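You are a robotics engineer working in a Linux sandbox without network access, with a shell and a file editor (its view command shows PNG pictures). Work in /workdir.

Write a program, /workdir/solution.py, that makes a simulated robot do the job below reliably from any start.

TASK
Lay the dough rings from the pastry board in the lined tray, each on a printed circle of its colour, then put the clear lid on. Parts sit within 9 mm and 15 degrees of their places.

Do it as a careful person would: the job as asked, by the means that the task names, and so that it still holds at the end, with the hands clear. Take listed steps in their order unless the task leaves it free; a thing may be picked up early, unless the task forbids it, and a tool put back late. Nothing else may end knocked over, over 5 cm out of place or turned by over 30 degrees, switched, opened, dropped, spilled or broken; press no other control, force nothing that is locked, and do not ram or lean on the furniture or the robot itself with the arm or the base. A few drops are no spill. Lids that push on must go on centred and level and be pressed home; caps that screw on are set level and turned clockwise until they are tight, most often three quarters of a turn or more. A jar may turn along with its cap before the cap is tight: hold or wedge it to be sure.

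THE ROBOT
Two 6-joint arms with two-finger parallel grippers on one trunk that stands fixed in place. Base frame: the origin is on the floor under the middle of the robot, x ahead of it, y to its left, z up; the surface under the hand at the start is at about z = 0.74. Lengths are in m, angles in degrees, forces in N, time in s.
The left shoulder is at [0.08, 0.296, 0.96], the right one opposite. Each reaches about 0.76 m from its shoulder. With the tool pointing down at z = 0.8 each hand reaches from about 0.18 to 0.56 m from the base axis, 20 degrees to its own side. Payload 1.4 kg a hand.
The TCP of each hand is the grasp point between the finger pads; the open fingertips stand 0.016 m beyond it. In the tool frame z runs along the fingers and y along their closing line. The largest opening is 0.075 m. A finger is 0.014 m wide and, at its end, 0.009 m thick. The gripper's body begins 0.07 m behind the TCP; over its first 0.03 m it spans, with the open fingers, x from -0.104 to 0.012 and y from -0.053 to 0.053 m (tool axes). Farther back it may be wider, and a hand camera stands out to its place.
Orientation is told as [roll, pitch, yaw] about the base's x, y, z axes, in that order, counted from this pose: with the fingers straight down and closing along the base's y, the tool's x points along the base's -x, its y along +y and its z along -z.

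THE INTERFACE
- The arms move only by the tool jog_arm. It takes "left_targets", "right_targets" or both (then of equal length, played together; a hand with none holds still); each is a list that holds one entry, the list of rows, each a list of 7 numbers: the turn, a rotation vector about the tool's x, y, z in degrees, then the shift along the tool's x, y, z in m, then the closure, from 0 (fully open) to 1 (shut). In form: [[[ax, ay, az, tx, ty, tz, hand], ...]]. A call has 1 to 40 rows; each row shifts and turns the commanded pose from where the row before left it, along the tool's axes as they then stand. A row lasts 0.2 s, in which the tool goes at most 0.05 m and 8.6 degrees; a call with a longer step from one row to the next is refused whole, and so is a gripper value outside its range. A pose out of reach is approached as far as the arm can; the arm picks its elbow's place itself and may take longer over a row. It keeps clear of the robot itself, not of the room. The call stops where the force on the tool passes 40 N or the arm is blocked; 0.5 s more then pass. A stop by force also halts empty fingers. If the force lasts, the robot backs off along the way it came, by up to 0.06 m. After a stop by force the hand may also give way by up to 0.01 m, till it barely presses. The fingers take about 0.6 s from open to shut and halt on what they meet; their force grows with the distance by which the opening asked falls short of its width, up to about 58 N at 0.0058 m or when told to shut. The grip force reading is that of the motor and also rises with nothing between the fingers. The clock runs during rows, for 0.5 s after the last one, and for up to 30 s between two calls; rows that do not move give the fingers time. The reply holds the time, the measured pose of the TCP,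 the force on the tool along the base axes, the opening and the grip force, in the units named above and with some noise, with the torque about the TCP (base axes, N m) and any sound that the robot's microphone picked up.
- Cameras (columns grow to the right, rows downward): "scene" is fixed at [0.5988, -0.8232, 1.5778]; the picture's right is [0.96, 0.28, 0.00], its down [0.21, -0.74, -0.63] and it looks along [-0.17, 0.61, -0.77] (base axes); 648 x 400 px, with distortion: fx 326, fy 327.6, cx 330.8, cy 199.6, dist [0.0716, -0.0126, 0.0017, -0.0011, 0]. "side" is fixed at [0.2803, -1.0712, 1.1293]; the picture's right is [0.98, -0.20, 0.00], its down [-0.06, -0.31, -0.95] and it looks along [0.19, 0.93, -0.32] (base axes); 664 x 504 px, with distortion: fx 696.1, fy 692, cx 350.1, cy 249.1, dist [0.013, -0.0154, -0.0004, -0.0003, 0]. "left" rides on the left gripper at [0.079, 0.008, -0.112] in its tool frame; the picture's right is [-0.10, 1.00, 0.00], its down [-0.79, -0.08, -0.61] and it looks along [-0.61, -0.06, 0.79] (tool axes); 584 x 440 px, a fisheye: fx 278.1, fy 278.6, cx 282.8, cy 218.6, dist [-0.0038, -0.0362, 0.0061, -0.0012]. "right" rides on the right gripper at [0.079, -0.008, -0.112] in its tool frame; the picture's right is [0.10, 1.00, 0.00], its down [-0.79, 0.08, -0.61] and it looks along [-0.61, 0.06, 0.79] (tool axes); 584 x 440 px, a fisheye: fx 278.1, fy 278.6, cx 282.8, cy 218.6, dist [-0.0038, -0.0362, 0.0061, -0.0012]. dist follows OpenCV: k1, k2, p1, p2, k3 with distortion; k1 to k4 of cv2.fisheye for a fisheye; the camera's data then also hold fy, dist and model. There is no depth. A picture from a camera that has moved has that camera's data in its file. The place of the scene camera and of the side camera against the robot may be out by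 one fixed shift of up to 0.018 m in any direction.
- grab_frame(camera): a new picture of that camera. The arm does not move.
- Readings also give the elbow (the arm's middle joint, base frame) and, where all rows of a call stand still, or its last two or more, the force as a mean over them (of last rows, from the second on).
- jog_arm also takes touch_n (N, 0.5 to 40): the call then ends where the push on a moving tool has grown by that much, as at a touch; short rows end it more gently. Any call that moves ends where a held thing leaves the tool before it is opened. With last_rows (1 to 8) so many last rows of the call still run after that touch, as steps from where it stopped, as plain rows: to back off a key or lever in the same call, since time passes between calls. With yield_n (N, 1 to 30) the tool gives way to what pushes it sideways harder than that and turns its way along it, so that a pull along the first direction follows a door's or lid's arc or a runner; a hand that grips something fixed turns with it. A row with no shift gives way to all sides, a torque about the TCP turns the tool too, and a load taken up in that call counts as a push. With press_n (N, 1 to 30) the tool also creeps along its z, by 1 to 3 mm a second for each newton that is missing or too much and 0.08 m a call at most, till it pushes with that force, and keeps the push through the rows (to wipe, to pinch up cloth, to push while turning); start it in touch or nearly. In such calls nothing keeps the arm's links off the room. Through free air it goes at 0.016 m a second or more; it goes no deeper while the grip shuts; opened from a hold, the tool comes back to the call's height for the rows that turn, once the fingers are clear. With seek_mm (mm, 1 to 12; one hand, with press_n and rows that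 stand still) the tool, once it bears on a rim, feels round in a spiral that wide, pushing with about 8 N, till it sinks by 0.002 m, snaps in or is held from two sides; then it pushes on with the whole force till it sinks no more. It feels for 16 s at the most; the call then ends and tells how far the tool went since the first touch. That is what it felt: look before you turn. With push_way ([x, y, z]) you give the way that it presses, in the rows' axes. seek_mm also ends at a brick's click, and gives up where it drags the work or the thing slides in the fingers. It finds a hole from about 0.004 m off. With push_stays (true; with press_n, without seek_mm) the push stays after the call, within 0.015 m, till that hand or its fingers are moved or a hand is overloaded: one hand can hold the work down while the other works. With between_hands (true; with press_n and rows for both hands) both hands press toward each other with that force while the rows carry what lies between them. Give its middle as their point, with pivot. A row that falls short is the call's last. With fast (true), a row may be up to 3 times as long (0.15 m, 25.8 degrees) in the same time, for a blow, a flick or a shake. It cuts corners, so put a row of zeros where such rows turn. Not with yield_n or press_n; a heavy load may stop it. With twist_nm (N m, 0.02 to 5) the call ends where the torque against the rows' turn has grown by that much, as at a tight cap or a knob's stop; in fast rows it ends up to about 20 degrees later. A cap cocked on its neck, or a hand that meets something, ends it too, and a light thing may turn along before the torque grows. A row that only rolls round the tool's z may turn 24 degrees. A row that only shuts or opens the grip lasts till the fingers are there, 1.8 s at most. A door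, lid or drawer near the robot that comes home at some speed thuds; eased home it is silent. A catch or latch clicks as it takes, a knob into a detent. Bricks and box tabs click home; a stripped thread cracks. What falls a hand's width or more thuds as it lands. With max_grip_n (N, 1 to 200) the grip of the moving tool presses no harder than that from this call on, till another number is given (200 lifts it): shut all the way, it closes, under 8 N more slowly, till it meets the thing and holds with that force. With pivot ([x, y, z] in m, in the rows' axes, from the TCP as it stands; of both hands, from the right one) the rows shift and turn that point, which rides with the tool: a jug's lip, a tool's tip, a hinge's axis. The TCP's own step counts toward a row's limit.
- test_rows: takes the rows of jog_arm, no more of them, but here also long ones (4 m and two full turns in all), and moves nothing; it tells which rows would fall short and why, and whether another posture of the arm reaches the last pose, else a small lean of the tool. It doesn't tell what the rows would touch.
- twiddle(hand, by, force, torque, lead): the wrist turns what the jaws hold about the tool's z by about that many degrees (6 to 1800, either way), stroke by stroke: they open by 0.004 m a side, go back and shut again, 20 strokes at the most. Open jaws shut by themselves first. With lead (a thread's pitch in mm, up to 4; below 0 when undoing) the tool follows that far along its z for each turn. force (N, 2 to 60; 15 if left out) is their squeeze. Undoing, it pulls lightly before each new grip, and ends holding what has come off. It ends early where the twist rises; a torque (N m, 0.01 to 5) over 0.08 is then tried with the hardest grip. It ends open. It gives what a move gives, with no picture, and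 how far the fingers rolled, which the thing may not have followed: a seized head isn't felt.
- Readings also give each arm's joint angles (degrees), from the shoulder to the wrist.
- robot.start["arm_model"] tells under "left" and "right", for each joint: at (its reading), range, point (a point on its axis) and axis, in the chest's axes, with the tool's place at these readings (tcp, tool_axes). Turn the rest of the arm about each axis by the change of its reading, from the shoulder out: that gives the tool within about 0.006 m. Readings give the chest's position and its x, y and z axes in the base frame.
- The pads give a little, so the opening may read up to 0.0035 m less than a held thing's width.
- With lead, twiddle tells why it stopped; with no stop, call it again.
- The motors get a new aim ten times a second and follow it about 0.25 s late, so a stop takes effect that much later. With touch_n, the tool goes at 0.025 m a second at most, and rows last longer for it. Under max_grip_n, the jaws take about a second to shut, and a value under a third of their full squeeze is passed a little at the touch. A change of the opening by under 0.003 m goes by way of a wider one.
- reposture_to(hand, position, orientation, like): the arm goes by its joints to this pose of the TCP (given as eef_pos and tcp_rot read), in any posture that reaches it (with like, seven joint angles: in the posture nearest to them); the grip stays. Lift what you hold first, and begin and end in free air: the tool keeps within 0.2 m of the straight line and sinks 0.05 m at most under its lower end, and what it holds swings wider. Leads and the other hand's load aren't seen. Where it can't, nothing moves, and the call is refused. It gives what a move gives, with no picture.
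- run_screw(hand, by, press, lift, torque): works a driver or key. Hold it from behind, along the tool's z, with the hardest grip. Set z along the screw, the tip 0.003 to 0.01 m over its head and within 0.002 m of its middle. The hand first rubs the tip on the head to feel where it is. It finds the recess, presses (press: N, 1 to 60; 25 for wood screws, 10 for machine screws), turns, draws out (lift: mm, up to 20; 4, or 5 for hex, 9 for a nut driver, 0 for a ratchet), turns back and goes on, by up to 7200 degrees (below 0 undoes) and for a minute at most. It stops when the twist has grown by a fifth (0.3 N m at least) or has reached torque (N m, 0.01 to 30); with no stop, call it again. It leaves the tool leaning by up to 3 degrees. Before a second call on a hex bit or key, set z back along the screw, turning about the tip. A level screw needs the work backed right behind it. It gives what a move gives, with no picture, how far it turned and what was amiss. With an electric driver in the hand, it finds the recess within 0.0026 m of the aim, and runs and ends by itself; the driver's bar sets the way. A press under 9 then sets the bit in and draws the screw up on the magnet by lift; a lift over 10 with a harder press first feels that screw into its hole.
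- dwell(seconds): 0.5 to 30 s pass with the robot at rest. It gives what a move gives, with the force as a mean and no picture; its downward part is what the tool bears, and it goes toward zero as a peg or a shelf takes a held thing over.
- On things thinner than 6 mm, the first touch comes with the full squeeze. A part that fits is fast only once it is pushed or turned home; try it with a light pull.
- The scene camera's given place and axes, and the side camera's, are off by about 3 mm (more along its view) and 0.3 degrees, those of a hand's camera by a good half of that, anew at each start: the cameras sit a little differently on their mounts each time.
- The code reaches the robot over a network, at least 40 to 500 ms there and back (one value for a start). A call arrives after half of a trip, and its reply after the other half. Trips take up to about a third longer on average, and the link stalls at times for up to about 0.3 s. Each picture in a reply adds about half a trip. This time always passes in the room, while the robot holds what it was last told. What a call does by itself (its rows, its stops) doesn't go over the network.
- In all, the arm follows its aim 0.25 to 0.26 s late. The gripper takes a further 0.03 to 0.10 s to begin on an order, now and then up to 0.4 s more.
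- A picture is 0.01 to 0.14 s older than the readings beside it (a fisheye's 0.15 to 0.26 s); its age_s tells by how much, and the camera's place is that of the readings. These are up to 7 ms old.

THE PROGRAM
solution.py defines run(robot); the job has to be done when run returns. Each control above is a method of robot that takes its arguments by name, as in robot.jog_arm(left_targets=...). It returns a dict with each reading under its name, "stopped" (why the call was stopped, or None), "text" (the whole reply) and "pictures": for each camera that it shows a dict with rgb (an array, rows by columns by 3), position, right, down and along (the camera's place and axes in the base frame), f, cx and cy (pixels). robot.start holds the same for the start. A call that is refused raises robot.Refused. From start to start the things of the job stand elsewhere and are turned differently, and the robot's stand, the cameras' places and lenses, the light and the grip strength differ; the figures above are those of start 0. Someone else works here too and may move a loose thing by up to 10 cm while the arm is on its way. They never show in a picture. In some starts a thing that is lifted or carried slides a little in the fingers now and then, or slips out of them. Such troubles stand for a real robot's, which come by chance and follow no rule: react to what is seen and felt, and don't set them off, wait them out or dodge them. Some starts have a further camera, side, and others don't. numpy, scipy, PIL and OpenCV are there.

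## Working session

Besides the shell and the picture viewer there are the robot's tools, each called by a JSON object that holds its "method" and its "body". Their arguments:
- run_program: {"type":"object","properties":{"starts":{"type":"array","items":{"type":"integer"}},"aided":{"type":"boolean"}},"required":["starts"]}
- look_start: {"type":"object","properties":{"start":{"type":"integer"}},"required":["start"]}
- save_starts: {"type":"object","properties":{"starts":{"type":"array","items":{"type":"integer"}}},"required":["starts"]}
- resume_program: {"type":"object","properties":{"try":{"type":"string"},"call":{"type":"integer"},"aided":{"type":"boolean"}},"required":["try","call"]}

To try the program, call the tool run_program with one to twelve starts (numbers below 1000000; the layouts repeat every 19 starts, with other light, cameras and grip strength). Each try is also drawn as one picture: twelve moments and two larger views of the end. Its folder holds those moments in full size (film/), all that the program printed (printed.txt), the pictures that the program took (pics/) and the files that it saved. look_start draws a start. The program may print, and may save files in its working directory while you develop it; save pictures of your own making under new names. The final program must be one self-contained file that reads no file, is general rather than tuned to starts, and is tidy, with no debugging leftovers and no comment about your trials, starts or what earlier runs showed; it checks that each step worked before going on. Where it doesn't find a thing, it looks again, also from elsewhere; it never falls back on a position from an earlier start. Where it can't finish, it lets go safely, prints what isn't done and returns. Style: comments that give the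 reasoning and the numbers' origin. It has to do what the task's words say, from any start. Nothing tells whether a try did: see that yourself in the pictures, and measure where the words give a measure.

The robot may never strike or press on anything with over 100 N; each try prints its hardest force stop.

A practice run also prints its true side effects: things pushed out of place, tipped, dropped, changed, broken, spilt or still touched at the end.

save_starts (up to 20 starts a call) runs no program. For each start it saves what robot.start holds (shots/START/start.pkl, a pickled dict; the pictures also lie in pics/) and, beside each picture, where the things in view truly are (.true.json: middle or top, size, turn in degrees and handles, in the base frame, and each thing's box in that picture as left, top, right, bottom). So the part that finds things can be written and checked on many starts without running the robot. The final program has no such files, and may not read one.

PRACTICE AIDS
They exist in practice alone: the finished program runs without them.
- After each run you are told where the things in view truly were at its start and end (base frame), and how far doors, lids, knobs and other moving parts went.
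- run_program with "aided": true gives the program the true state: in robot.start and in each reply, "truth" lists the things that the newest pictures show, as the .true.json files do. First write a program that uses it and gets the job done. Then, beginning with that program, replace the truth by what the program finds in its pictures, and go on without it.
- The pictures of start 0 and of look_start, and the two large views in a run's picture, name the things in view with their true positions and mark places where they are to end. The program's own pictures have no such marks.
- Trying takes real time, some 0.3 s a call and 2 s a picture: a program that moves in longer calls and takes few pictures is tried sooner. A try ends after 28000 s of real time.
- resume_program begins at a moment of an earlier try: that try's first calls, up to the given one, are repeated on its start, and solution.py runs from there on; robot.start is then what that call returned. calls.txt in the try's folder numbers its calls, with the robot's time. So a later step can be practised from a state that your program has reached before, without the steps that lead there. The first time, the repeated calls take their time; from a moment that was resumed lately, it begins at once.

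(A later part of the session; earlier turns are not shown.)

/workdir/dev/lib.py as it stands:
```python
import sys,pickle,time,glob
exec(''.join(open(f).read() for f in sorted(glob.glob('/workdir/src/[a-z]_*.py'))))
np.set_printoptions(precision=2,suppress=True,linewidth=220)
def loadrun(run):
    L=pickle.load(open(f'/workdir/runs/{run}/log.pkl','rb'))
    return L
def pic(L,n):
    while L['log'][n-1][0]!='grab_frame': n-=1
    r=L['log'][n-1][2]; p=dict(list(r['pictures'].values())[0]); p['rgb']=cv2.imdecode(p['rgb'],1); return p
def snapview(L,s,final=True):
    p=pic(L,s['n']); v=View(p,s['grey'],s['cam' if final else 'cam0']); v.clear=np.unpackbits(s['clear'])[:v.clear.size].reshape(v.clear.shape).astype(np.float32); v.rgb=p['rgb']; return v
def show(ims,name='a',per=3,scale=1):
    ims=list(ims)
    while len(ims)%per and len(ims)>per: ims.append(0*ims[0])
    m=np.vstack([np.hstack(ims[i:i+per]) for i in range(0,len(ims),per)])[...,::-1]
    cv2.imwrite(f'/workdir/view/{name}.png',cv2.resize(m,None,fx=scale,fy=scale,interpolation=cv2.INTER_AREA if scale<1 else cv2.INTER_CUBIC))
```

```bash
cd /workdir; cat src/a_geometry.py src/d_arm.py
```

```text
"""Lay the dough rings on the printed circles of their colour, then put the lid on the tray.

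The arms are soft and their readings are off by some degrees, while the rings must go
between neighbours with a few millimetres to spare.  So the program
  * keeps one Kalman filter over each arm's errors and the places of tray and rings, fed by
    the hand cameras (Belief),
  * leads every joint by its friction lag and trims the last millimetres (Arm),
  * picks hand, yaw and tilt of each grasp for reach and clearance (Planner), and
  * always works from what it last saw, so a moved or lost ring is just another ring to lay (Job).
Lengths are in m and angles in radians, unless a name or comment says otherwise.
"""
import itertools
from functools import partial

import cv2
import numpy as np
from scipy.spatial.transform import Rotation

DEG = np.pi / 180
UP = np.array([0.0, 0.0, 1.0])

# The arm's links and ranges, from robot.start["arm_model"] (its third joint is fixed and left out).
COLUMN = np.array([0.06, 0.30, 0.96])   # where the left arm's first axis stands; the right is mirrored
SHOULDER, UPPER_ARM, FOREARM, WRIST = 0.02, 0.264, 0.2522, 0.074
STRAIGHT_ELBOW = 13.76 * DEG
TCP_FROM_WRIST = np.array([0.044, 0.0, 0.1664])
JOINT_LOW = np.array([-140, -85, 19, -87, 3, -117]) * DEG
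JOINT_HIGH = np.array([140, 117, 174, 87, 177, 117]) * DEG

# The things' sizes, measured in the pictures.
TABLE_Z, BOARD_Z, TRAY_FLOOR_Z, TRAY_TOP_Z = 0.740, 0.749, 0.744, 0.782
RING_CORE, TUBE_WIDTH, TUBE_HEIGHT = 0.017, 0.0083, 0.0078   # a torus: its middle line and the tube's half axes
RING_RADIUS = RING_CORE + TUBE_WIDTH
CIRCLE_RADIUS = 0.026
TRAY_HALF = np.array([0.179, 0.1285])
TRAY_WALL = 0.034                        # from the outer rim in to the flat floor
CELLS = np.array([(column, row) for row in (-1, 0, 1) for column in range(-2, 3)], float)
CELL_PITCH = np.array([0.0587, 0.0643])
LID_HALF, LID_CORNER, LID_RIM = np.array([0.1793, 0.129]), 0.034, 0.0125
LID_LIP = 0.0095                         # from the underside of its lips up to the middle of its rim
HANDLE_HALF, HANDLE_TOP = np.array([0.0342, 0.0096]), 0.0245
COLOURS = ("plain", "cocoa", "pandan")

# The fingertips end 0.016 beyond the TCP; 7 mm short of that, the pads meet a lying ring at its waist.
FINGERTIP, GRASP = 0.016 * UP, 0.009 * UP
FULL_OPENING = 0.075


# ---------------------------------------------------------------- geometry

def unit(v):
    return v / (np.linalg.norm(v, axis=-1, keepdims=True) + 1e-12)


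def ramp(x, zero, one):
    return np.clip((x - zero) / (one - zero), 0, 1)


def turn(axis, angle):
    """Rotation matrices about base axis 0, 1 or 2."""
    i, j = (axis + 1) % 3, (axis + 2) % 3
    m = np.zeros(np.shape(angle) + (3, 3))
    m[..., axis, axis] = 1
    m[..., i, i] = m[..., j, j] = np.cos(angle)
    m[..., j, i] = np.sin(angle)
    m[..., i, j] = -m[..., j, i]
    return m


def pose(rotation, position):
    m = np.zeros(np.shape(rotation)[:-2] + (4, 4))
    m[..., :3, :3], m[..., :3, 3], m[..., 3, 3] = rotation, position, 1
    return m


def small_pose(six):
    """A pose from a shift and a rotation vector."""
    return pose(Rotation.from_rotvec(six[3:]).as_matrix(), six[:3])


def carry(frame, points):
    """Points given in a frame (or in each of a stack of frames), in that frame's parent."""
    points = np.asarray(points, float)
    shift = frame[..., None, :3, 3] if points.ndim > 1 else frame[..., :3, 3]
    return points @ np.swapaxes(frame[..., :3, :3], -1, -2) + shift


def heading(yaw, tilt, roll=0.0):
    """Tool axes with the fingers leaning from straight down by tilt, toward the direction yaw."""
    return turn(2, yaw) @ turn(1, np.pi - tilt) @ turn(2, roll)


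def aim(point, rotation, held=GRASP):
    """The tool pose that puts the tool's point `held` on `point`."""
    return pose(rotation, point - rotation @ held)


def raised(frame, by):
    return pose(frame[..., :3, :3], frame[..., :3, 3] + by * UP)


def difference(a, b):
    """Rotation vector and shift from pose a to pose b, in a's axes."""
    step = np.linalg.inv(a) @ b
    return Rotation.from_matrix(step[:3, :3]).as_rotvec(), step[:3, 3]


def box_distance(points, box):
    """Signed distance in plan from a rectangle (middle, yaw, half sides)."""
    middle, yaw, half = box
    out = np.abs((points[..., :2] - middle) @ turn(2, yaw)[:2, :2]) - half
    return np.linalg.norm(np.maximum(out, 0), axis=-1) + np.minimum(out.max(-1), 0)


def column_of(side):
    """Foot of an arm's first axis; side is +1 for the right arm and -1 for the left."""
    return COLUMN * (1, -side, 1)


def forward(side, q):
    """Tool pose at joint angles q, and a point on each joint's axis with its direction."""
    plane = turn(2, side * q[0])
    shoulder = column_of(side) + SHOULDER * plane[:, 0]
    elbow = shoulder + UPPER_ARM * (plane @ turn(1, q[1]))[:, 2]
    wrist = elbow + FOREARM * (plane @ turn(1, q[1] + q[2] - STRAIGHT_ELBOW))[:, 2]
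    hand = plane @ turn(1, q[1] + q[2] + q[3])
    flange = wrist + WRIST * hand[:, 2]
    tool = hand @ turn(0, side * (q[4] - np.pi / 2)) @ turn(2, side * q[5])
    points = np.array([column_of(side), shoulder, elbow, wrist, flange, flange])
    axes = np.array([side * UP, *[plane[:, 1]] * 3, side * hand[:, 0], side * tool[:, 2]])
    return pose(tool, flange + tool @ TCP_FROM_WRIST), points, axes


def inverse(side, tool):
    """Joint angles for a tool pose (or a stack of them); out of reach, the elbow comes out straight."""
    flange = carry(tool, -TCP_FROM_WRIST) - column_of(side)
    azimuth = np.arctan2(flange[..., 1], flange[..., 0])
    m = turn(2, -azimuth) @ tool[..., :3, :3]
    pitch = np.arctan2(m[..., 0, 2], m[..., 2, 2]) % (2 * np.pi)
    out = np.hypot(flange[..., 0], flange[..., 1]) - SHOULDER - WRIST * np.sin(pitch)
    up = flange[..., 2] - WRIST * np.cos(pitch)
    bend = np.arccos(np.clip((out**2 + up**2 - UPPER_ARM**2 - FOREARM**2) / (2 * UPPER_ARM * FOREARM), -1, 1))
    shoulder = np.arctan2(out, up) - np.arctan2(FOREARM * np.sin(bend), UPPER_ARM + FOREARM * np.cos(bend))
    elbow = bend + STRAIGHT_ELBOW
    return np.stack([side * azimuth, shoulder, elbow, pitch - shoulder - elbow,
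                     np.pi / 2 - side * np.arcsin(m[..., 1, 2]), side * np.arctan2(m[..., 1, 0], m[..., 1, 1])], -1)


def joints_near(side, tool, q):
    """Joint angles for a read pose, close to q: near a straight elbow the pose alone tells them badly."""
    for _ in range(2):
        now, points, axes = forward(side, q)
        rotation, shift = (now[:3, :3] @ v for v in difference(now, tool))
        # Weights: the pose is read to 0.04 degrees and 0.15 mm, q is good to 0.3 degrees.
        slopes = np.c_[axes / (0.04 * DEG), np.cross(axes, now[:3, 3] - points) / 0.00015]
        miss = np.r_[rotation / (0.04 * DEG), shift / 0.00015]
        q = q + np.linalg.solve(slopes @ slopes.T + np.eye(6) / (0.3 * DEG) ** 2, slopes @ miss)
    return q


def between(side, a, b, share):
    """A pose part way from a to b.  It swings round the arm's column, so it stays in reach and off the
    trunk, and it turns the way that the joints do, which is not always the shorter way."""
    ends = [complex(*(t[:2, 3] - column_of(side)[:2])) for t in (a, b)]
    radius = abs(ends[0]) + share * (abs(ends[1]) - abs(ends[0]))
    azimuth = np.angle(ends[0]) + share * np.angle(ends[1] / ends[0])
    position = column_of(side) + radius * turn(2, azimuth)[:, 0]
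    position[2] = a[2, 3] + share * (b[2, 3] - a[2, 3])
    return pose(forward(side, (1 - share) * inverse(side, a) + share * inverse(side, b))[0][:3, :3], position)


def finger_points(opening):
    """Corners of slices through both fingers, in tool axes: [finger, point, xyz].

    A finger is 14 by 9 mm at its end; the edge away from the camera flares by 42 degrees, up to the body.
    """
    slices = [(x, opening / 2 + y, 0.016 - back)
              for back in (0, 0.008, 0.016, 0.03, 0.045, 0.065, 0.086)
              for x in np.linspace(0.007, -min(0.007 + 0.9 * back + 3 * max(back - 0.045, 0), 0.104), 3)
              for y in (0, 0.009 + 0.22 * max(back - 0.025, 0))]
    return np.array([slices, np.multiply(slices, (1, -1, 1))])


# The gripper's body as the task gives it, and the camera: a cube of about 26 mm round its lens.
BODY_POINTS = np.array([(x, y, -0.07) for x in np.linspace(-0.104, 0.012, 10) for y in (-0.053, 0, 0.053)])
CAMERA_CUBE = np.array(list(itertools.product((-0.013, 0.013), repeat=3)))


# ---------------------------------------------------------------- arms

# By how much the command must lead each joint, in degrees: a constant, a part by the way it turns (its
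# friction), and both again per metre of the hand's lever beyond the usual.  These are starting values.
LEAD = np.array([[0, -0.1, -0.1, 0.05, 0, 0], [0.3, 1.3, 0.85, 0.6, 0.55, 0.57], [0] * 6, [0, 2, 0, 3, 0, 0]]).T * DEG
LEAD_DOUBT = np.array([0.15, 0.12, 1.0, 1.0]) * DEG
USUAL_LEVER = np.array([0, 0.35, 0.25, 0.05, 0, 0])
STICKING = np.array([0.1, 0.18, 0.2, 0.18, 0.14, 0.14]) * DEG   # scatter of where a joint comes to rest
GIVE = np.array([0, 1.0, 1.0, 6.5, 6.5, 0]) * DEG   # how far a joint yields to a load's N m
LID_WEIGHT = 3.3  # N, by the force reading
GENTLE_GRIP = 8   # N: a ring weighs about 0.2 N, and dough is soft
LID_GRIP = 40     # N: enough to keep the wide lid from swinging about the jaws


class Setback(Exception):
    """A step did not work out; the job goes on from a new look."""


def camera_pose(picture):
    axes = np.stack([picture["right"], picture["down"], picture["along"]], 1)
    return pose(Rotation.from_matrix(axes).as_matrix(), picture["position"])


class Arm:
    """Moves one arm to true poses, and looks through its camera."""

    def __init__(self, robot, hand, belief):
        self.robot, self.hand, self.belief = robot, hand, belief
        self.side = 1 if hand == "right" else -1
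        self.command = self.read_pose(robot.start)   # rows are steps from the commanded pose, so it is tracked
        self.command_known = False
        self.q, self.last_way = inverse(self.side, self.command), np.zeros(6)
        self.opening, self.closure, self.load = robot.start[hand + "_opening"], 0.0, 0.0
        picture = robot.start["pictures"].get(hand) or self.picture()
        self.mount = np.linalg.inv(self.command) @ camera_pose(picture)
        self.greys = [grey_of(picture["rgb"])]
        self.lead, self.lead_spread = LEAD.copy(), np.tile(np.diag(LEAD_DOUBT**2), (6, 1, 1))

    @property
    def tool(self):
        return self.belief.tool(self.side, self.q, self.last_way)

    def read_pose(self, reply):
        turned = Rotation.from_euler("xyz", reply[self.hand + "_tcp_rot"], degrees=True).as_matrix()
        return pose(turned @ heading(0, 0), reply[self.hand + "_eef_pos"])

    def note(self, q):
        """Take new joint readings; a joint that moved has its backlash on the side of its command."""
        travel = np.abs(q - self.q)
        pull = np.clip((inverse(self.side, self.command) + self.droop(q) - q) / (0.1 * DEG), -1, 1)
        self.last_way = np.where(travel > 0.15 * DEG, pull, self.last_way)
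        self.belief.arm_moved(self.side, travel)
        self.q = q

    def read(self, reply):
        self.opening = reply[self.hand + "_opening"]
        joints = np.delete(reply[self.hand + "_joint angles"], 2) * DEG
        self.note(joints_near(self.side, self.read_pose(reply), joints))

    def fix_command(self):
        """After a stop the command is only roughly known; a move by the joints to that pose makes it exact."""
        if self.command_known:
            return
        angles = Rotation.from_matrix(self.command[:3, :3] @ heading(0, 0)).as_euler("xyz", degrees=True)
        try:
            self.read(self.robot.reposture_to(hand=self.hand, position=self.command[:3, 3].tolist(), orientation=angles.tolist()))
            self.command_known = True
        except self.robot.Refused:
            pass   # too near something; it is tried again before the next journey

    def picture(self):
        return self.robot.grab_frame(camera=self.hand)["pictures"][self.hand]

    def view(self):
        """A new picture, without the parts that the gripper covers."""
        for tries_left in (3, 2, 1, 0):   # a picture is older than its pose, so the arm has to be at rest
            picture = self.picture()
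            rotation, shift = difference(forward(self.side, self.q)[0] @ self.mount, camera_pose(picture))
            if not tries_left or np.linalg.norm(shift) < 0.0035 and np.linalg.norm(rotation) < 0.4 * DEG:
                break
            self.read(self.robot.dwell(seconds=0.5))
        camera = self.belief.camera(self)
        if camera[2, 3] > TABLE_Z + 0.25:   # from lower down, board or paper would fill the view
            self.greys.append(grey_of(picture["rgb"]))
        view = View(picture, np.median(self.greys, 0), camera)
        for part in (*finger_points(self.opening), BODY_POINTS):
            view.hide(carry(self.tool, part))
        return view

    def send(self, rows, **options):
        try:
            reply = self.robot.jog_arm(**{self.hand + "_targets": [rows]}, **options)
            trouble = reply["stopped"] or next((key for key in reply if "out of reach" in key), None)
        except self.robot.Refused as refusal:
            reply, trouble = self.robot.dwell(seconds=0.5), refusal
        self.read(reply)
        if trouble:
            self.command, self.command_known = self.read_pose(reply), False
            raise Setback(f"the {self.hand} arm stopped: {trouble}")

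    def set_opening(self, opening):
        self.closure = float(np.clip(1 - opening / FULL_OPENING, 0, 1))

    def grip(self, opening, force=GENTLE_GRIP):
        self.set_opening(opening)
        self.send([[0.0] * 6 + [self.closure]] * 2, max_grip_n=force)

    def lead_terms(self, q, way):
        lever = self.belief.joint_errors(self.side, q, 0)[1] - USUAL_LEVER
        return np.stack([np.ones(6), way, lever, way * lever], 1)

    def droop(self, q):
        """How far the load pulls each joint from its command."""
        tool, points, axes = forward(self.side, q)
        return -self.load * GIVE * np.cross(axes, tool[:3, 3] - points)[:, 2]

    def learn_lead(self, way, moved):
        """Refine each moved joint's lead from where it came to rest (recursive least squares)."""
        lag, terms = inverse(self.side, self.command) + self.droop(self.q) - self.q, self.lead_terms(self.q, way)
        if self.q[2] < STRAIGHT_ELBOW + 25 * DEG:   # there the command's share of each joint is uncertain
            moved = moved & (1, 0, 0, 0, 1, 1)
        for j in np.flatnonzero(moved):
            self.lead_spread[j] += np.diag((0.1 * LEAD_DOUBT) ** 2)
            cross = self.lead_spread[j] @ terms[j]
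            gain = cross / (terms[j] @ cross + STICKING[j] ** 2)
            self.lead[j] += gain * np.clip(lag[j] - self.lead[j] @ terms[j], -3 * STICKING[j], 3 * STICKING[j])
            self.lead_spread[j] -= np.outer(gain, cross)

    def follow(self, path, free=True):
        """Lead the joints along a path of readings (backlash aside).

        Friction holds a joint until its command is up to 1.5 degrees ahead, a centimetre or two at the
        hand.  So each command leads by that much, changing sides a row before its joint turns back;
        the command of a joint that is to stay sits in the middle, where it can't creep.
        """
        backlash = self.belief.state[self.belief.part(self.side)][BACKLASH]
        stations, ways, way = [self.q + backlash * self.last_way], [], np.zeros(6)
        for q in path:
            step = q - stations[-1]
            moving = (step * way > 0) | (np.abs(step) > 0.08 * DEG)
            way = np.where(moving, np.sign(step), way)
            stations.append(np.where(moving, q, stations[-1]))
            ways.append(way)
        rows, commands, last = [], [self.command], inverse(self.side, self.command)
        for q, ahead in zip(stations, ways + [way]):
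            lead = (self.lead * self.lead_terms(q, ahead)).sum(1) - backlash * np.where(ahead, ahead, self.last_way)
            q = np.clip(q + lead - self.droop(q), JOINT_LOW, JOINT_HIGH)
            rotation, shift = difference(commands[-1], forward(self.side, q)[0])
            # A row may go 0.05 m and 8.6 degrees.
            count = 1 + int(max(np.linalg.norm(shift) / 0.044, np.linalg.norm(rotation) / (7.5 * DEG)))
            for k in range(1, count + 1):
                commands.append(forward(self.side, last + (q - last) * k / count)[0])
                rotation, shift = difference(*commands[-2:])
                rows.append([*map(float, rotation / DEG), *map(float, shift), self.closure])
            last = q
        rows.append([0.0] * 6 + [self.closure])   # lets the arm come to rest before it is read
        for first in range(0, len(rows), 40):
            self.command = commands[min(first + 40, len(commands) - 1)]
            self.send(rows[first:first + 40])
        if free and self.command_known:
            self.learn_lead(way, (stations[-1] - stations[max(len(stations) - 5, 0)]) * way > 0.3 * DEG)

    def go(self, *goals, stride=0.028, free=True):
        """Go through true tool poses, easing in and out of each; stride is the mean length of a row."""
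        path, here = [], self.tool
        for goal in goals:
            rotation, shift = difference(here, goal)
            count = 2 + int(max(np.linalg.norm(shift) / stride, np.linalg.norm(rotation) / (4.5 * DEG)))
            for share in (1 - np.cos(np.linspace(0, np.pi, count + 1)[1:])) / 2:
                path.append(self.belief.readings_for(self.side, between(self.side, here, goal, share)))
            here = goal
        self.follow(path, free)

    def trim(self, goal, points=(GRASP,), across=0.0015, height=0.003):
        """Bring points of the tool to where `goal` has them.  Every joint that moves stops a little off,
        so only those are moved that gain more than they risk: mostly the wrist's."""
        points, weights = np.array(points), np.array([1, 1, across / height])
        for tries_made in range(4):
            at = carry(self.tool, points)
            miss = (carry(goal, points) - at) * weights
            worst = max(np.linalg.norm(miss[:, :2], axis=1).max(), np.abs(miss[:, 2]).max())
            if not across < worst < 0.015:   # friction leaves no such miss: something is in the way
                return
            _, pivots, axes = forward(self.side, self.q)
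            slopes = (np.cross(axes[:, None], at - pivots[:, None]) * weights).reshape(6, -1).T
            choices = []
            for used in itertools.product((0, 1), repeat=6):
                part = slopes * used
                stay = len(points) * (0.0004 / DEG) ** 2   # a degree of turning counts like 0.4 mm of miss
                step = np.linalg.solve(part.T @ part + stay * np.eye(6), part.T @ miss.ravel())
                left = np.square(miss.ravel() - part @ step).sum() + stay * step @ step + np.square(part * STICKING).sum()
                choices.append((left, used, step))
            _, used, step = min(choices, key=lambda choice: choice[0])
            if not any(used):
                return
            start = self.q + self.belief.state[self.belief.part(self.side)][BACKLASH] * self.last_way
            # A joint that needs a third try is more likely held by something than by its friction.
            self.follow([start + 0.7 * step, start + step], free=tries_made < 2)
```

```bash
cd /workdir; sed -n 1,300p src/f_job.py
```

```text
# ---------------------------------------------------------------- the job

# Survey stations as (azimuth toward the robot's middle, radius, hand's yaw from radial, tilt), in degrees
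# and m.  The yaws differ so that the wrist's errors show.  The left hand keeps inside its own shoulder.
SURVEY = {"right": [(25, 0.27, -10, -5), (5, 0.36, 15, 3), (15, 0.46, -25, 12), (45, 0.44, -15, 12), (55, 0.36, 15, 0)],
          "left": [(45, 0.38, 10, 3), (50, 0.27, -10, -6), (10, 0.24, 25, -8), (8, 0.36, 30, 3), (10, 0.5, 15, 18),
                   (28, 0.52, -15, 20)]}
SURVEY_Z = 0.93
FALLS = 0.003, 0.006, 0.009, 0.012   # heights from which a ring may be let go
RELAY_COST = 4   # what setting a ring down and taking it anew counts, beside the costs of the grasps
MOST_STEPS = 90  # about three times what the job takes when all goes well
MOST_SETBACKS = 8  # in a row


class HeldRing:
    """The ring in a hand: its middle and axis in tool axes, and the tilt at which it lies level."""
    WIDTH = 0.04, 0.056

    def __init__(self, arm, ring, place):
        self.arm, self.ring = arm, ring
        self.middle = carry(np.linalg.inv(arm.tool), place) * (1, 0, 1)   # the jaws centre it
        self.axis = arm.tool[2, :3].copy()
        self.tilt = np.arctan2(-self.axis[0], -self.axis[2])

    def find_in(self, view):
        """Find it in the hand anew, as it may have slid, and leave it out of the picture."""
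        tool = self.arm.tool
        axis, expected = tool[:3, :3] @ self.axis, carry(tool, self.middle)
        clear, view.clear = view.clear, np.ones_like(view.clear)
        seeds = [expected + tool[:3, :3] @ step for step in ((0, 0, 0), (0, 0, 0.006), (0.006, 0, 0), (-0.006, 0, 0))]
        fits = [fit for seed in seeds if (fit := view.fit_ring(self.ring.colour, seed, axis)) and fit[1] > 0.45]
        view.clear = clear
        if fits:
            # The picture gives a line of sight; the ring is put on it where a slide, mostly downward, explains it best.
            sight = unit(max(fits, key=lambda fit: fit[1])[0] - view.eye)
            slide = np.diag([1, 1, 2]) ** 2
            weighed = np.linalg.solve(slide, sight)
            seen = view.eye + sight * (weighed @ (expected - view.eye)) / (weighed @ sight)
            self.middle = carry(np.linalg.inv(tool), seen)
        view.hide(view.ring_outline(carry(tool, self.middle), axis)[0])


class HeldLid:
    """The lid in a hand, with its pose in tool axes."""
    WIDTH = 0.013, 0.026

    def __init__(self, arm, lid):
        self.arm, self.in_hand = arm, np.linalg.inv(arm.tool) @ lid

    @property
    def middle(self):
        return self.in_hand[:3, 3]

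    def tool_for(self, lid):
        return lid @ np.linalg.inv(self.in_hand)

    def find_in(self, view):
        """Find it in the hand anew: it may slide, or swing about the line along which the jaws close."""
        expected = self.arm.tool @ self.in_hand
        for step in ((0, 0, 0, 0, 0, 0), (0, 0, 0, 0, 0.12, 0), (0, 0, 0, 0, -0.12, 0), (0, 0, -0.008, 0, 0, 0)):
            seen = view.fit_lid(expected @ small_pose(np.array(step)), (0.005, 0.002, 0.003, 0.03, 0.08, 0.04))
            if seen is not None:
                self.in_hand = np.linalg.inv(self.arm.tool) @ seen
                break
        view.see_through(self.arm.tool @ self.in_hand)


class Job:
    def __init__(self, robot):
        self.belief = Belief()
        self.arms = [Arm(robot, hand, self.belief) for hand in ("right", "left")]
        self.active = None     # the arm that is out over the table
        self.held = None
        self.surveys = 0
        self.inspected = False   # whether the tray has been looked over since a ring was last moved
        self.lid_at = None       # where the lid was last let go
        self.lid_tries = 0
        self.lid_is_on = False

    # -- getting about

    def station(self, arm, azimuth, radius, yaw, tilt, z=SURVEY_Z):
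        azimuth, yaw = arm.side * azimuth * DEG, arm.side * yaw * DEG
        while True:   # drawn in until the elbow is well bent
            position = column_of(arm.side) * (1, 1, 0) + radius * turn(2, azimuth)[:, 0] + z * UP
            tool, radius = pose(heading(azimuth + yaw, tilt * DEG), position), radius - 0.01
            if inverse(arm.side, tool)[2] > STRAIGHT_ELBOW + 28 * DEG:
                return tool

    def rise(self, arm):
        """The poses that lift a hand straight up to carrying height, if it is lower."""
        short = CARRY_Z - carry(arm.tool, GRASP)[2]
        return [raised(arm.tool, short)] if short > 0.012 else []

    def park(self, arm):
        """High and close to its own column, where the other arm can pass."""
        arm.go(*self.rise(arm), self.station(arm, -30 if arm.side > 0 else 0, 0.27, 0, 25, 1.13), stride=0.035)

    def travel(self, arm, goal):
        """Go to a pose over the things; the other arm first gets out of the way."""
        if self.active is not arm:
            self.park(next(other for other in self.arms if other is not arm))
            self.active = arm
        if not arm.command_known:
            arm.go(*self.rise(arm))
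            arm.fix_command()
        arm.go(*self.rise(arm), goal)

    def check_grip(self):
        if self.held and self.held.arm.opening < self.held.WIDTH[0]:
            raise Setback("the load has slipped out of the fingers")

    def look(self, arm):
        self.check_grip()
        view = arm.view()
        if self.held:
            self.held.find_in(view)
        self.belief.see(arm, view)
        return view

    def over(self, point, swing=0):
        """An arm (the nearer, or the one that is busy) and a pose from which it sees a point from above."""
        arm = self.held.arm if self.held else min(self.arms, key=lambda a: np.linalg.norm(point - column_of(a.side)))
        reach = point - column_of(arm.side)
        azimuth = np.clip(arm.side * np.arctan2(reach[1], reach[0]) / DEG + swing, 0 if arm.side < 0 else -40, 60)
        radius = np.clip(np.hypot(*reach[:2]) - 0.04, 0.24, 0.54)
        if isinstance(self.held, HeldLid):   # the lid stays as it hangs, and its own half length from the trunk
            position = column_of(arm.side) + np.clip(radius, 0.38, 0.47) * turn(2, arm.side * azimuth * DEG)[:, 0]
            return arm, pose(arm.tool[:3, :3], (*position[:2], SURVEY_Z))
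        return arm, self.station(arm, azimuth, radius, -swing, np.interp(radius, (0.24, 0.4, 0.54), (-8, 2, 20)))

    def look_at(self, point, swing=0):
        arm, station = self.over(point, swing)
        self.travel(arm, station)
        self.look(arm)

    def survey(self):
        """Look over the whole table; later rounds stand a little differently."""
        shift, self.surveys = self.surveys % 3, self.surveys + 1
        for arm in self.arms:
            for azimuth, radius, yaw, tilt in SURVEY[arm.hand]:
                self.travel(arm, self.station(arm, azimuth + 4 * shift, radius, yaw * (1 - shift), tilt + 2 * shift))
                self.look(arm)
        self.belief.rest_rings()

    def find_tray(self):
        belief = self.belief
        for swing, ahead in ((0, 0), (-10, 0.06), (10, -0.06), (0, 0.12), (-20, 0)):
            if belief.cell_colours is None and belief.tray_hint is not None:
                self.look_at(belief.tray_hint + (ahead, 0, 0), swing)
        if belief.cell_colours is None and not self.held:
            self.survey()
        if belief.cell_colours is None:
            raise Setback("the tray was not found")

    # -- one ring

    def close_in(self, arm, ring, planned, heights):
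        """Come down over a ring in steps, looking before each.  `planned` is the tool's pose at the ring's
        place as it is known now; gives that pose at the place where the ring was last seen."""
        belief = self.belief
        place = belief.place(ring)
        ring.tried.append(planned[:3, 1])
        self.travel(arm, raised(planned, max(CARRY_Z - place[2], 0.04)))
        for height in heights:
            view = self.look(arm)
            # From low down something else may hide it, so after two such tries the belief is trusted.
            if (ring not in belief.rings or np.linalg.norm(belief.place(ring) - place) > 0.01
                    or ring.failures < 2 and view.lacks_ring(ring.colour, belief.place(ring))):
                belief.lost_at = place
                raise Setback("a ring is not where it was")
            goal = pose(planned[:3, :3], planned[:3, 3] + belief.place(ring) - place)
            arm.go(raised(goal, height), stride=0.012)
        return goal

    def pick(self, arm, ring, tilt_costs):
        belief = self.belief
        _, rotation, opening = Grasps(belief, arm, belief.place(ring), ring).best(tilt_costs)
        arm.set_opening(opening)
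        goal = self.close_in(arm, ring, aim(belief.place(ring), rotation), (0.025, 0.004))
        arm.trim(raised(goal, 0.003), across=0.002)
        arm.go(raised(arm.tool, goal[2, 3] - arm.tool[2, 3] - 0.001), free=False)
        place = belief.place(ring)
        belief.hand_was_at(place)
        # With the pads above the ring's top or beside its middle, the jaws would only flick it away.
        if np.linalg.norm(carry(arm.tool, GRASP) - place) > 0.012:
            belief.lost_at = place
            raise Setback("the fingers don't get down beside a ring")
        arm.grip(0)
        if not HeldRing.WIDTH[0] < (width := arm.opening) < HeldRing.WIDTH[1]:
            belief.lost_at = place
            arm.grip(opening)
            raise Setback(f"the jaws closed to {width:.3f} m, not on a ring")
        belief.forget(ring)
        ring.tried.clear()
        self.held = HeldRing(arm, ring, place)

    def lay(self, target):
        """Set the held ring down at target(), which follows the belief as the pictures refine it."""
        held, arm, belief = self.held, self.held.arm, self.belief
        planned = target()
        # The tray's walls slope, so beside them the fingers have more room if they let go a little higher.
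        tilt_costs = tilt_change_cost(TILTS, held.tilt)
        ways = [(*Grasps(belief, arm, planned + fall * UP, held.ring).best(tilt_costs), fall) for fall in FALLS]
        _, rotation, opening, fall = min(ways, key=lambda way: way[0] + ((way[3] - FALLS[0]) / 0.004) ** 2)
        held.ring.tried.append(rotation[:, 1])
        self.travel(arm, raised(aim(planned, rotation, held.middle), CARRY_Z - planned[2]))
        for height in (0.025, fall + 0.001):
            self.look(arm)
            if belief.cell_colours is None or np.linalg.norm(target() - planned) > 0.015 or not self.free_for_ring(target()):
                raise Setback("the place for a ring has moved or is taken")
            goal = aim(target(), rotation, held.middle)
            arm.go(raised(goal, height), stride=0.012)
        arm.trim(raised(goal, fall), [held.middle])
        self.check_grip()
        place = carry(arm.tool, held.middle) * (1, 1, 0) + planned[2] * UP
        arm.grip(opening)
        self.held = None
        held.ring.tried.clear()
        belief.hand_was_at(place)
        belief.add(held.ring, place, (0.003, 0.003, 0.0015))
        arm.go(*self.rise(arm), stride=0.015)
        self.look(arm)

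    def carry_ring(self, arm, ring, tilt_costs, cell, place):
        """To a cell's circle, or else to a resting place."""
        if not self.held:
            self.pick(arm, ring, tilt_costs)
        self.lay(lambda: place if cell is None else self.spot_on(cell))
        ring.layings += cell is not None

    def draw_nearer(self, arm, ring, first, last):
        belief = self.belief
        arm.set_opening(0)
        goal = self.close_in(arm, ring, first, (0.03, 0.01))
        arm.trim(raised(goal, 0.01), [FINGERTIP], across=0.003, height=0.006)
        # The outstretched arm gives about a centimetre for a newton, so aiming this low presses lightly.
        arm.go(raised(goal, -0.016), stride=0.01, free=False)
        start = belief.place(ring)
        if carry(arm.tool, FINGERTIP)[2] > start[2] + TUBE_HEIGHT + 0.012:
            raise Setback("the fingers don't get down to a far ring")
        arm.go(raised(last, -0.016), stride=0.008, free=False)
        # It may have been left behind anywhere on the way.
        stroke = (carry(last, FINGERTIP) - start) * (1, 1, 0)
        belief.forget(ring)
        belief.add(ring, start + stroke, np.abs(stroke) / 3 + (0.008, 0.008, 0.001))
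        arm.go(*self.rise(arm), stride=0.015)
        self.look(arm)
        if ring in belief.rings and np.linalg.norm(belief.place(ring) - start) < 0.008:
            raise Setback("a far ring did not come along")
        ring.tried.clear()

    # -- the lid

    def find_lid(self):
        """The lid's pose, on the table, on the tray or leaning between them; it is sought all round."""
        right, left = self.arms
        stations = [self.over(self.lid_at, swing) for swing in (0, -15, 15)] if self.lid_at is not None else []
        stations += [(right, self.station(right, *s)) for s in ((-20, 0.3, 10, 0), (-30, 0.42, 20, 8), (0, 0.36, 0, 3),
                                                                (-45, 0.3, 25, 0), (35, 0.4, -15, 5))]
        for arm, station in stations + [(left, self.station(left, 20, 0.36, 0, 3))]:
            self.travel(arm, station)
            view = arm.view()
            for z in (TABLE_Z + LID_LIP, TRAY_TOP_Z):
                lid = view.spot_lid(z)
                for _ in range(2):   # the second fit mends what a poor first guess left
                    lid = None if lid is None else view.fit_lid(lid, (0.02, 0.02, 0.02, 0.1, 0.1, 0.1))
                if lid is not None:
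                    return self.look_through(arm, view, lid)
        raise Setback("the lid was not found")

    def look_through(self, arm, view, lid):
        """Take in a picture that shows the lid; the lid's pose follows any correction of the camera's."""
        from_camera = np.linalg.inv(view.camera) @ lid
        view.see_through(lid)
        self.belief.see(arm, view)
        return view.camera @ from_camera

    def lid_seat(self, lid):
        """Where the lid belongs, turned whichever way round is nearer to how it lies."""
        middle, yaw, _ = self.belief.tray_box()
        seat = pose(turn(2, yaw), (*middle, TRAY_TOP_Z + 0.0015))
        return seat if seat[:3, 0] @ lid[:3, 0] > 0 else seat @ pose(turn(2, np.pi), 0)

    def lid_sits(self, lid):
        """Its lips leave it 3 to 5 mm of play in the tray; one that rides on the tray's rim lifts that side by 9 mm."""
        corners = np.array([(x, y, 0) for x in (-1, 1) for y in (-1, 1)]) * (*LID_HALF, 0)
        off = carry(lid, corners) - carry(self.lid_seat(lid), corners)
        return np.linalg.norm(off.mean(0)[:2]) < 0.007 and np.abs(off[:, :2]).max() < 0.012 and np.abs(off[:, 2]).max() < 0.006

    def take_lid(self, lid):
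        # The grasp, in the lid's axes: the jaws close across the handle, at a tilt that reaches both places.
        grasps = aim(0.013 * UP, heading(np.array([0, np.pi])[:, None], np.arange(0, 37, 4) * DEG)).reshape(-1, 4, 4)
        costs = np.array([sum(reach_cost(self.belief, arm, at @ grasps) for at in (lid, self.lid_seat(lid)))
                          + 3 * grasps[:, 0, 2] ** 2 + (arm.side < 0) for arm in self.arms])
        if costs.min() >= NO_WAY:
            raise Setback("the lid lies out of reach")
        which, grasp = np.unravel_index(costs.argmin(), costs.shape)
        arm, grasp = self.arms[which], grasps[grasp]
```

```bash
cd /workdir; sed -n 300,560p src/f_job.py; cat dev/paper.py
```

```text
        arm, grasp = self.arms[which], grasps[grasp]
        arm.set_opening(0.055)
        self.travel(arm, raised(lid @ grasp, 0.09))
        for height in (0.03, 0.001):
            view = arm.view()
            self.lid_at, lid = lid[:3, 3], view.fit_lid(lid, (0.01, 0.01, 0.004, 0.015, 0.015, 0.05))
            if lid is None:
                raise Setback("the lid is not where it was")
            lid = self.look_through(arm, view, lid)
            arm.go(raised(lid @ grasp, height), stride=0.012)
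        arm.trim(lid @ grasp, across=0.002)
        arm.grip(0, LID_GRIP)
        if not HeldLid.WIDTH[0] < (width := arm.opening) < HeldLid.WIDTH[1]:
            arm.grip(0.055)
            raise Setback(f"the jaws closed to {width:.3f} m, not on the lid's handle")
        self.held, arm.load = HeldLid(arm, lid), LID_WEIGHT

    def seat_lid(self):
        held, arm = self.held, self.held.arm
        clear = LID_LIP + 0.045   # over the tray's rim, for the way across
        for _ in range(2):        # straight up, then level as it is seen to hang
            lid = arm.tool @ held.in_hand
            level = turn(2, np.arctan2(lid[1, 0], lid[0, 0]))
            arm.go(held.tool_for(pose(level, (*lid[:2, 3], TRAY_TOP_Z + clear))), stride=0.012)
            self.look(arm)
        for height in (clear, LID_LIP + 0.018, LID_LIP + 0.004):
            seat = self.lid_seat(lid)
            arm.go(held.tool_for(raised(seat, height)), stride=0.015)
            self.look(arm)
            if self.belief.cell_colours is None:
                arm.go(raised(arm.tool, clear - height), stride=0.012)
                raise Setback("the tray has moved")
        goal = held.tool_for(self.lid_seat(lid))
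        ends = carry(held.in_hand, [(0.1, 0, 0), (-0.1, 0, 0)])
        arm.trim(raised(goal, LID_LIP + 0.003), ends, across=0.002, height=0.005)
        arm.go(goal, stride=0.006, free=False)
        self.lid_tries += 1
        self.let_go(0.008)

    def let_go(self, lower_by):
        """Hand the load's weight over to what lies under it, press lightly, open and draw back."""
        held, arm = self.held, self.held.arm
        arm.load = 0
        arm.go(raised(arm.tool, -lower_by), stride=0.006, free=False)
        arm.grip(held.WIDTH[1] + 0.019)
        self.lose_hold()
        arm.go(raised(arm.tool, 0.07), stride=0.015)

    def lose_hold(self):
        """The hand is empty now; what it held is to be sought under it."""
        under = carry(self.held.arm.tool, self.held.middle)
        if isinstance(self.held, HeldLid):
            self.lid_at = under
        else:
            self.belief.lost_at = under
        self.held.arm.load, self.held = 0, None

    # -- what to do next

    def free_for_ring(self, point, but=None, gap=-0.004):
        return all(np.linalg.norm((self.belief.place(ring) - point)[:2]) > 2 * RING_RADIUS + gap
                   for ring in self.belief.rings if ring is not but)

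    def seat_of(self, cell):
        return self.belief.cells()[cell] + TUBE_HEIGHT * UP

    def spot_on(self, cell):
        """Where to lay a ring on a circle: up to 3 mm off its middle, away from neighbours that lie too near."""
        seat, push = self.seat_of(cell), np.zeros(3)
        for ring in self.belief.rings:
            away = (seat - self.belief.place(ring)) * (1, 1, 0)
            push += unit(away) * max(2 * RING_RADIUS + 0.005 - np.linalg.norm(away), 0)
        return seat + unit(push) * min(np.linalg.norm(push), 0.003)

    def loose_rings(self):
        """Rings that don't lie flat on a circle of their colour.  Of the task's 9 mm, 3 are kept for the
        pictures' errors; for a ring that has been laid three times, half as much."""
        belief, loose = self.belief, []
        for ring in belief.rings:
            off = belief.place(ring) - self.seat_of(belief.cell_colours == ring.colour)
            if np.linalg.norm(off[:, :2], axis=1).min() > (0.006 if ring.layings < 3 else 0.0075) or off[0, 2] > 0.004:
                loose.append(ring)
        return loose

    def cell_for(self, ring):
        """Its own circle if it lies near one, else the farthest free one of its colour: then the camera,
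        which hangs low behind the hand at long reach, passes over empty paper."""
        belief = self.belief
        cells = [cell for cell in np.flatnonzero(belief.cell_colours == ring.colour) if self.free_for_ring(self.seat_of(cell), ring)]
        own = [cell for cell in cells if ring in belief.rings and np.linalg.norm(self.seat_of(cell) - belief.place(ring)) < 0.03]
        return max(own or cells, key=lambda cell: self.seat_of(cell)[0], default=None)

    def resting_places(self, but=None):
        """Flat, free places between the arms where a ring can wait: on the board, or else on the table."""
        places = []
        for x, y in itertools.product(np.arange(0.3, 0.6, 0.035), np.arange(-0.06, 0.25, 0.035)):
            point = np.array([x, y, 0])
            edge = box_distance(point, self.belief.board) if self.belief.board else 1
            if (edge < -0.032 or edge > 0.055) and box_distance(point, self.belief.tray_box()) > 0.06:
                point[2] = self.belief.level_at(point)[0] + TUBE_HEIGHT
                if self.free_for_ring(point, but, gap=0.015):
                    places.append(point)
        return places

    def plan(self, rings):
        """The best next move with one of these rings, as (cost, ring, function that makes the move), or None."""
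        belief, memory = self.belief, {}

        def by_tilt(arm, point, but=None):
            key = arm.side, tuple(point), but
            if key not in memory:
                memory[key] = Grasps(belief, arm, point, but).by_tilt
            return memory[key]

        def onward(costs):
            """For each tilt of taking, the least cost of setting down."""
            return (costs + tilt_change_cost(TILTS, TILTS[:, None])).min(1)

        moves, hard, places = [], [], self.resting_places()
        for ring in rings:
            cell = self.cell_for(ring)
            in_hand = ring not in belief.rings
            near_goal = ring if in_hand or box_distance(belief.place(ring), belief.tray_box()) < 0 else None
            laying = [onward(by_tilt(arm, self.seat_of(cell) + FALLS[1] * UP, near_goal)) if cell is not None else 0 * TILTS for arm in self.arms]
            # Far circles go first, and rings that gave trouble last.
            priority = 3 * ring.failures - (0 if cell is None else 60 * self.seat_of(cell)[0])
            if in_hand:
                as_held = np.where(np.arange(len(TILTS)) == np.abs(TILTS - self.held.tilt).argmin(), 0, NO_WAY)
                taking = [as_held + NO_WAY * (arm is not self.held.arm) for arm in self.arms]
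            else:
                taking = [by_tilt(arm, belief.place(ring), ring) for arm in self.arms]
            for arm, take, lay in zip(self.arms, taking, laying):
                extra = priority + 0.7 * (arm is not self.active)
                if cell is not None and (cost := (take + lay).min()) < NO_WAY:
                    moves.append((cost + extra, ring, partial(self.carry_ring, arm, ring, lay, cell, None)))
                for place in places if take.min() < NO_WAY and (cell is not None or near_goal) else []:
                    rest = onward(by_tilt(arm, place))
                    later = min((by_tilt(other, place) + costs).min() for other, costs in zip(self.arms, laying))
                    if (cost := (take + rest).min() + later) < NO_WAY:
                        cost += RELAY_COST + extra + (place[2] < BOARD_Z + 0.002)
                        moves.append((cost, ring, partial(self.carry_ring, arm, ring, rest, None, place)))
            if not in_hand and cell is not None and np.min(taking) > RELAY_COST:
                hard.append((ring, priority + 2 * RELAY_COST))
        for ring, extra in hard:   # a draw is mostly followed by a relay; planning one takes long, so only where it may win
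            for arm in self.arms:
                far = np.linalg.norm((belief.place(ring) - column_of(arm.side))[:2]) > 0.58
                if far and all(move[0] > extra + 2 for move in moves) and (way := way_to_draw(belief, arm, ring)):
                    moves.append((way[0] + extra, ring, partial(self.draw_nearer, arm, ring, *way[1:])))
        return min(moves, key=lambda move: move[0], default=None)

    def empty_cells(self):
        laid = [self.belief.place(ring) for ring in set(self.belief.rings) - set(self.loose_rings())]
        return [cell for cell in range(len(CELLS)) if all(np.linalg.norm(self.seat_of(cell) - p) > 0.02 for p in laid)]

    def rings_to_lay(self):
        wanted = self.belief.cell_colours[self.empty_cells()]
        return [ring for ring in self.loose_rings() if ring.colour in wanted and ring.failures < 6]

    def step_with_rings(self):
        """Do the next thing for the rings; False if there is nothing more to do for them."""
        belief = self.belief
        if belief.lost_at is not None and not self.held:
            point, belief.lost_at = belief.lost_at, None
            for swing in (0, 12, -12):
                if not swing or len(belief.rings) < len(CELLS):
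                    self.look_at(point, swing)
        elif move := self.plan([self.held.ring] if self.held else self.rings_to_lay()):
            self.inspected = False
            try:
                move[2]()
            except Setback:
                move[1].failures += 1
                raise
        elif self.held:
            self.set_down()
        elif not self.inspected:
            for ahead, swing in ((-0.06, -8), (0.09, 8)):
                self.look_at(belief.cells().mean(0) + (ahead, 0, 0), swing)
            self.inspected = True
        elif self.empty_cells() and self.surveys < 4:
            self.survey()
        else:
            return False
        return True

    def step_with_lid(self):
        """Do the next thing for the lid; False if there is nothing more to do for it."""
        if not self.held:
            lid = self.find_lid()
            if self.belief.cell_colours is None:
                raise Setback("the tray has moved")
            self.lid_is_on = self.lid_sits(lid)
            if self.lid_is_on or self.lid_tries >= 4:
                return False
            self.take_lid(lid)
        self.seat_lid()
        return True

    def set_down(self):
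        """Put the load down right where it is; the soft arm stops with a few newtons on whatever is there."""
        middle = carry(self.held.arm.tool, self.held.middle)
        self.let_go(middle[2] - self.belief.level_at(middle)[0] - TUBE_HEIGHT)

    def recover(self):
        """After a setback: learn whether the hand still holds its load, and lift it clear."""
        arm = self.active or self.arms[0]
        arm.read(arm.robot.dwell(seconds=1))
        if self.held and arm.opening < self.held.WIDTH[0]:
            self.lose_hold()
        attempt(arm.go, *self.rise(arm))

    def work(self):
        """First the rings, then the lid.  Gives what isn't done."""
        undone, stages = {}, [self.step_with_rings, self.step_with_lid]

        def step():
            if self.belief.cell_colours is None:
                self.find_tray()
            elif not stages[0]():
                if stages.pop(0) == self.step_with_rings:
                    undone.update({cell: f"a {COLOURS[self.belief.cell_colours[cell]]} circle has no ring on it"
                                   for cell in self.empty_cells()})

        setbacks = 0
        for _ in range(MOST_STEPS):
            if stages and setbacks < MOST_SETBACKS:
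                setbacks = 0 if attempt(step) else setbacks + 1
                if setbacks:
                    self.recover()
        return list(undone.values()) + ["the rings are not all laid"] * (len(stages) == 2) + ["the lid is not on"] * (not self.lid_is_on)


def attempt(action, *arguments):
    """Whether an action went through; a setback is told."""
    try:
        action(*arguments)
        return True
    except Setback as setback:
        print("Setback:", setback)
        return False


def run(robot):
    job = Job(robot)
    attempt(job.survey)
    undone = job.work()
    if job.held:
        attempt(job.set_down)
    for _ in range(3):   # the hand must end clear, even if its way up is stopped once or twice
        if not job.active or attempt(job.park, job.active):
            break
    print("Not done: " + "; ".join(undone) if undone else "The rings lie on their circles and the lid is on.")
from lib import *
LAY=pickle.load(open('layouts.pkl','rb'))
class R: pass
def board_for(l):
    P=np.array([p for c,p in l['rings']]); on=P[:,2]>.752; best=None
    tx,ty=l['tray'][0][:2]
    for x in np.arange(.25,.65,.004):
        for y in np.arange(ty+.282,ty+.36,.004):
            d=box_distance(P,(np.array([x,y]),0,np.array([.15,.15])))
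            s=min((-d[on]).min()+.005,(d[~on]-.026).min(),0.004)-.02*abs(x-(tx-.05))-.02*abs(y-ty-.30)
            if best is None or s>best[0]: best=s,(np.array([x,y]),0.,np.array([.15,.15]))
    return best[1]
def yt(Rm): return round(np.arctan2(-Rm[0,1],Rm[1,1])/DEG),round(np.arctan2(-Rm[2,0],-Rm[2,2])/DEG)
def sim(i,verbose):
    l=LAY[i]; r=R(); r.start=pickle.load(open(f'/workdir/shots/{i}/start.pkl','rb')); job=Job(r); B=job.belief
    B.cell_colours=np.repeat([2,1,0],5); B.state[TRAY][:3]=*l['tray'][0][:2],(l['tray'][1]+90)*DEG; B.board=board_for(l)
    for c,p in l['rings']: B.add(Ring(c),np.array(p),.001)
    out=[]; 
    for k in range(45):
        t=time.time(); m=job.plan(job.loose_rings())
        if m is None: break
        f=m[2]; ring=m[1]; p=B.place(ring); arm=f.args[0]; job.active=arm
        if f.func.__name__=='draw_nearer':
            q=carry(f.args[3],FINGERTIP)*(1,1,0)+p[2]*UP; c=way_to_draw(B,arm,ring)[0]
            out.append((c,f'D{arm.hand[0]} {(p[:2]*1000).round()}->{(q[:2]*1000).round()} {c:.1f} {Rotation.from_matrix(f.args[2][:3,:3]).as_euler("ZYZ",degrees=True).round()} q3 {B.readings_for(arm.side,f.args[2])[2]/DEG:.0f} {time.time()-t:.0f}s','D'))
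            B.forget(ring)
        else:
            _,_,tc,cell,place=f.args; g=Grasps(B,arm,p,ring); c,Rm,o=g.best(tc); tilt=np.arctan2(-Rm[2,0],-Rm[2,2]); c1=c-tc[np.abs(TILTS-tilt).argmin()]
            B.forget(ring); q=place if cell is None else job.seat_of(cell)
            c2,R2,o2,fl=min([(*Grasps(B,arm,q+f*UP).best(tilt_change_cost(TILTS,tilt)),f) for f in FALLS],key=lambda w:w[0]+((w[3]-FALLS[0])/.004)**2)
            out.append((max(c1,c2),f'{arm.hand[0]} {(p[:2]*1000).round()} {c1:.1f}{yt(Rm)} q3 {B.readings_for(arm.side,aim(p,Rm))[2]/DEG:.0f} -> {cell} {(q[:2]*1000).round()} {c2:.1f}{yt(R2)} {fl}','R' if cell is None else 'L'))
        B.add(ring,q,.001)
    print(i,''.join(o[2] for o in out),'left',[(B.place(r)[:2]*1000).round() for r in job.loose_rings()],'board',B.board[0])
    for c,s,_ in out:
        if c>verbose or s[0]=='D': print('     ',s)
if __name__=='__main__':
    for i in map(int,sys.argv[2:]): sim(i,float(sys.argv[1]))
```

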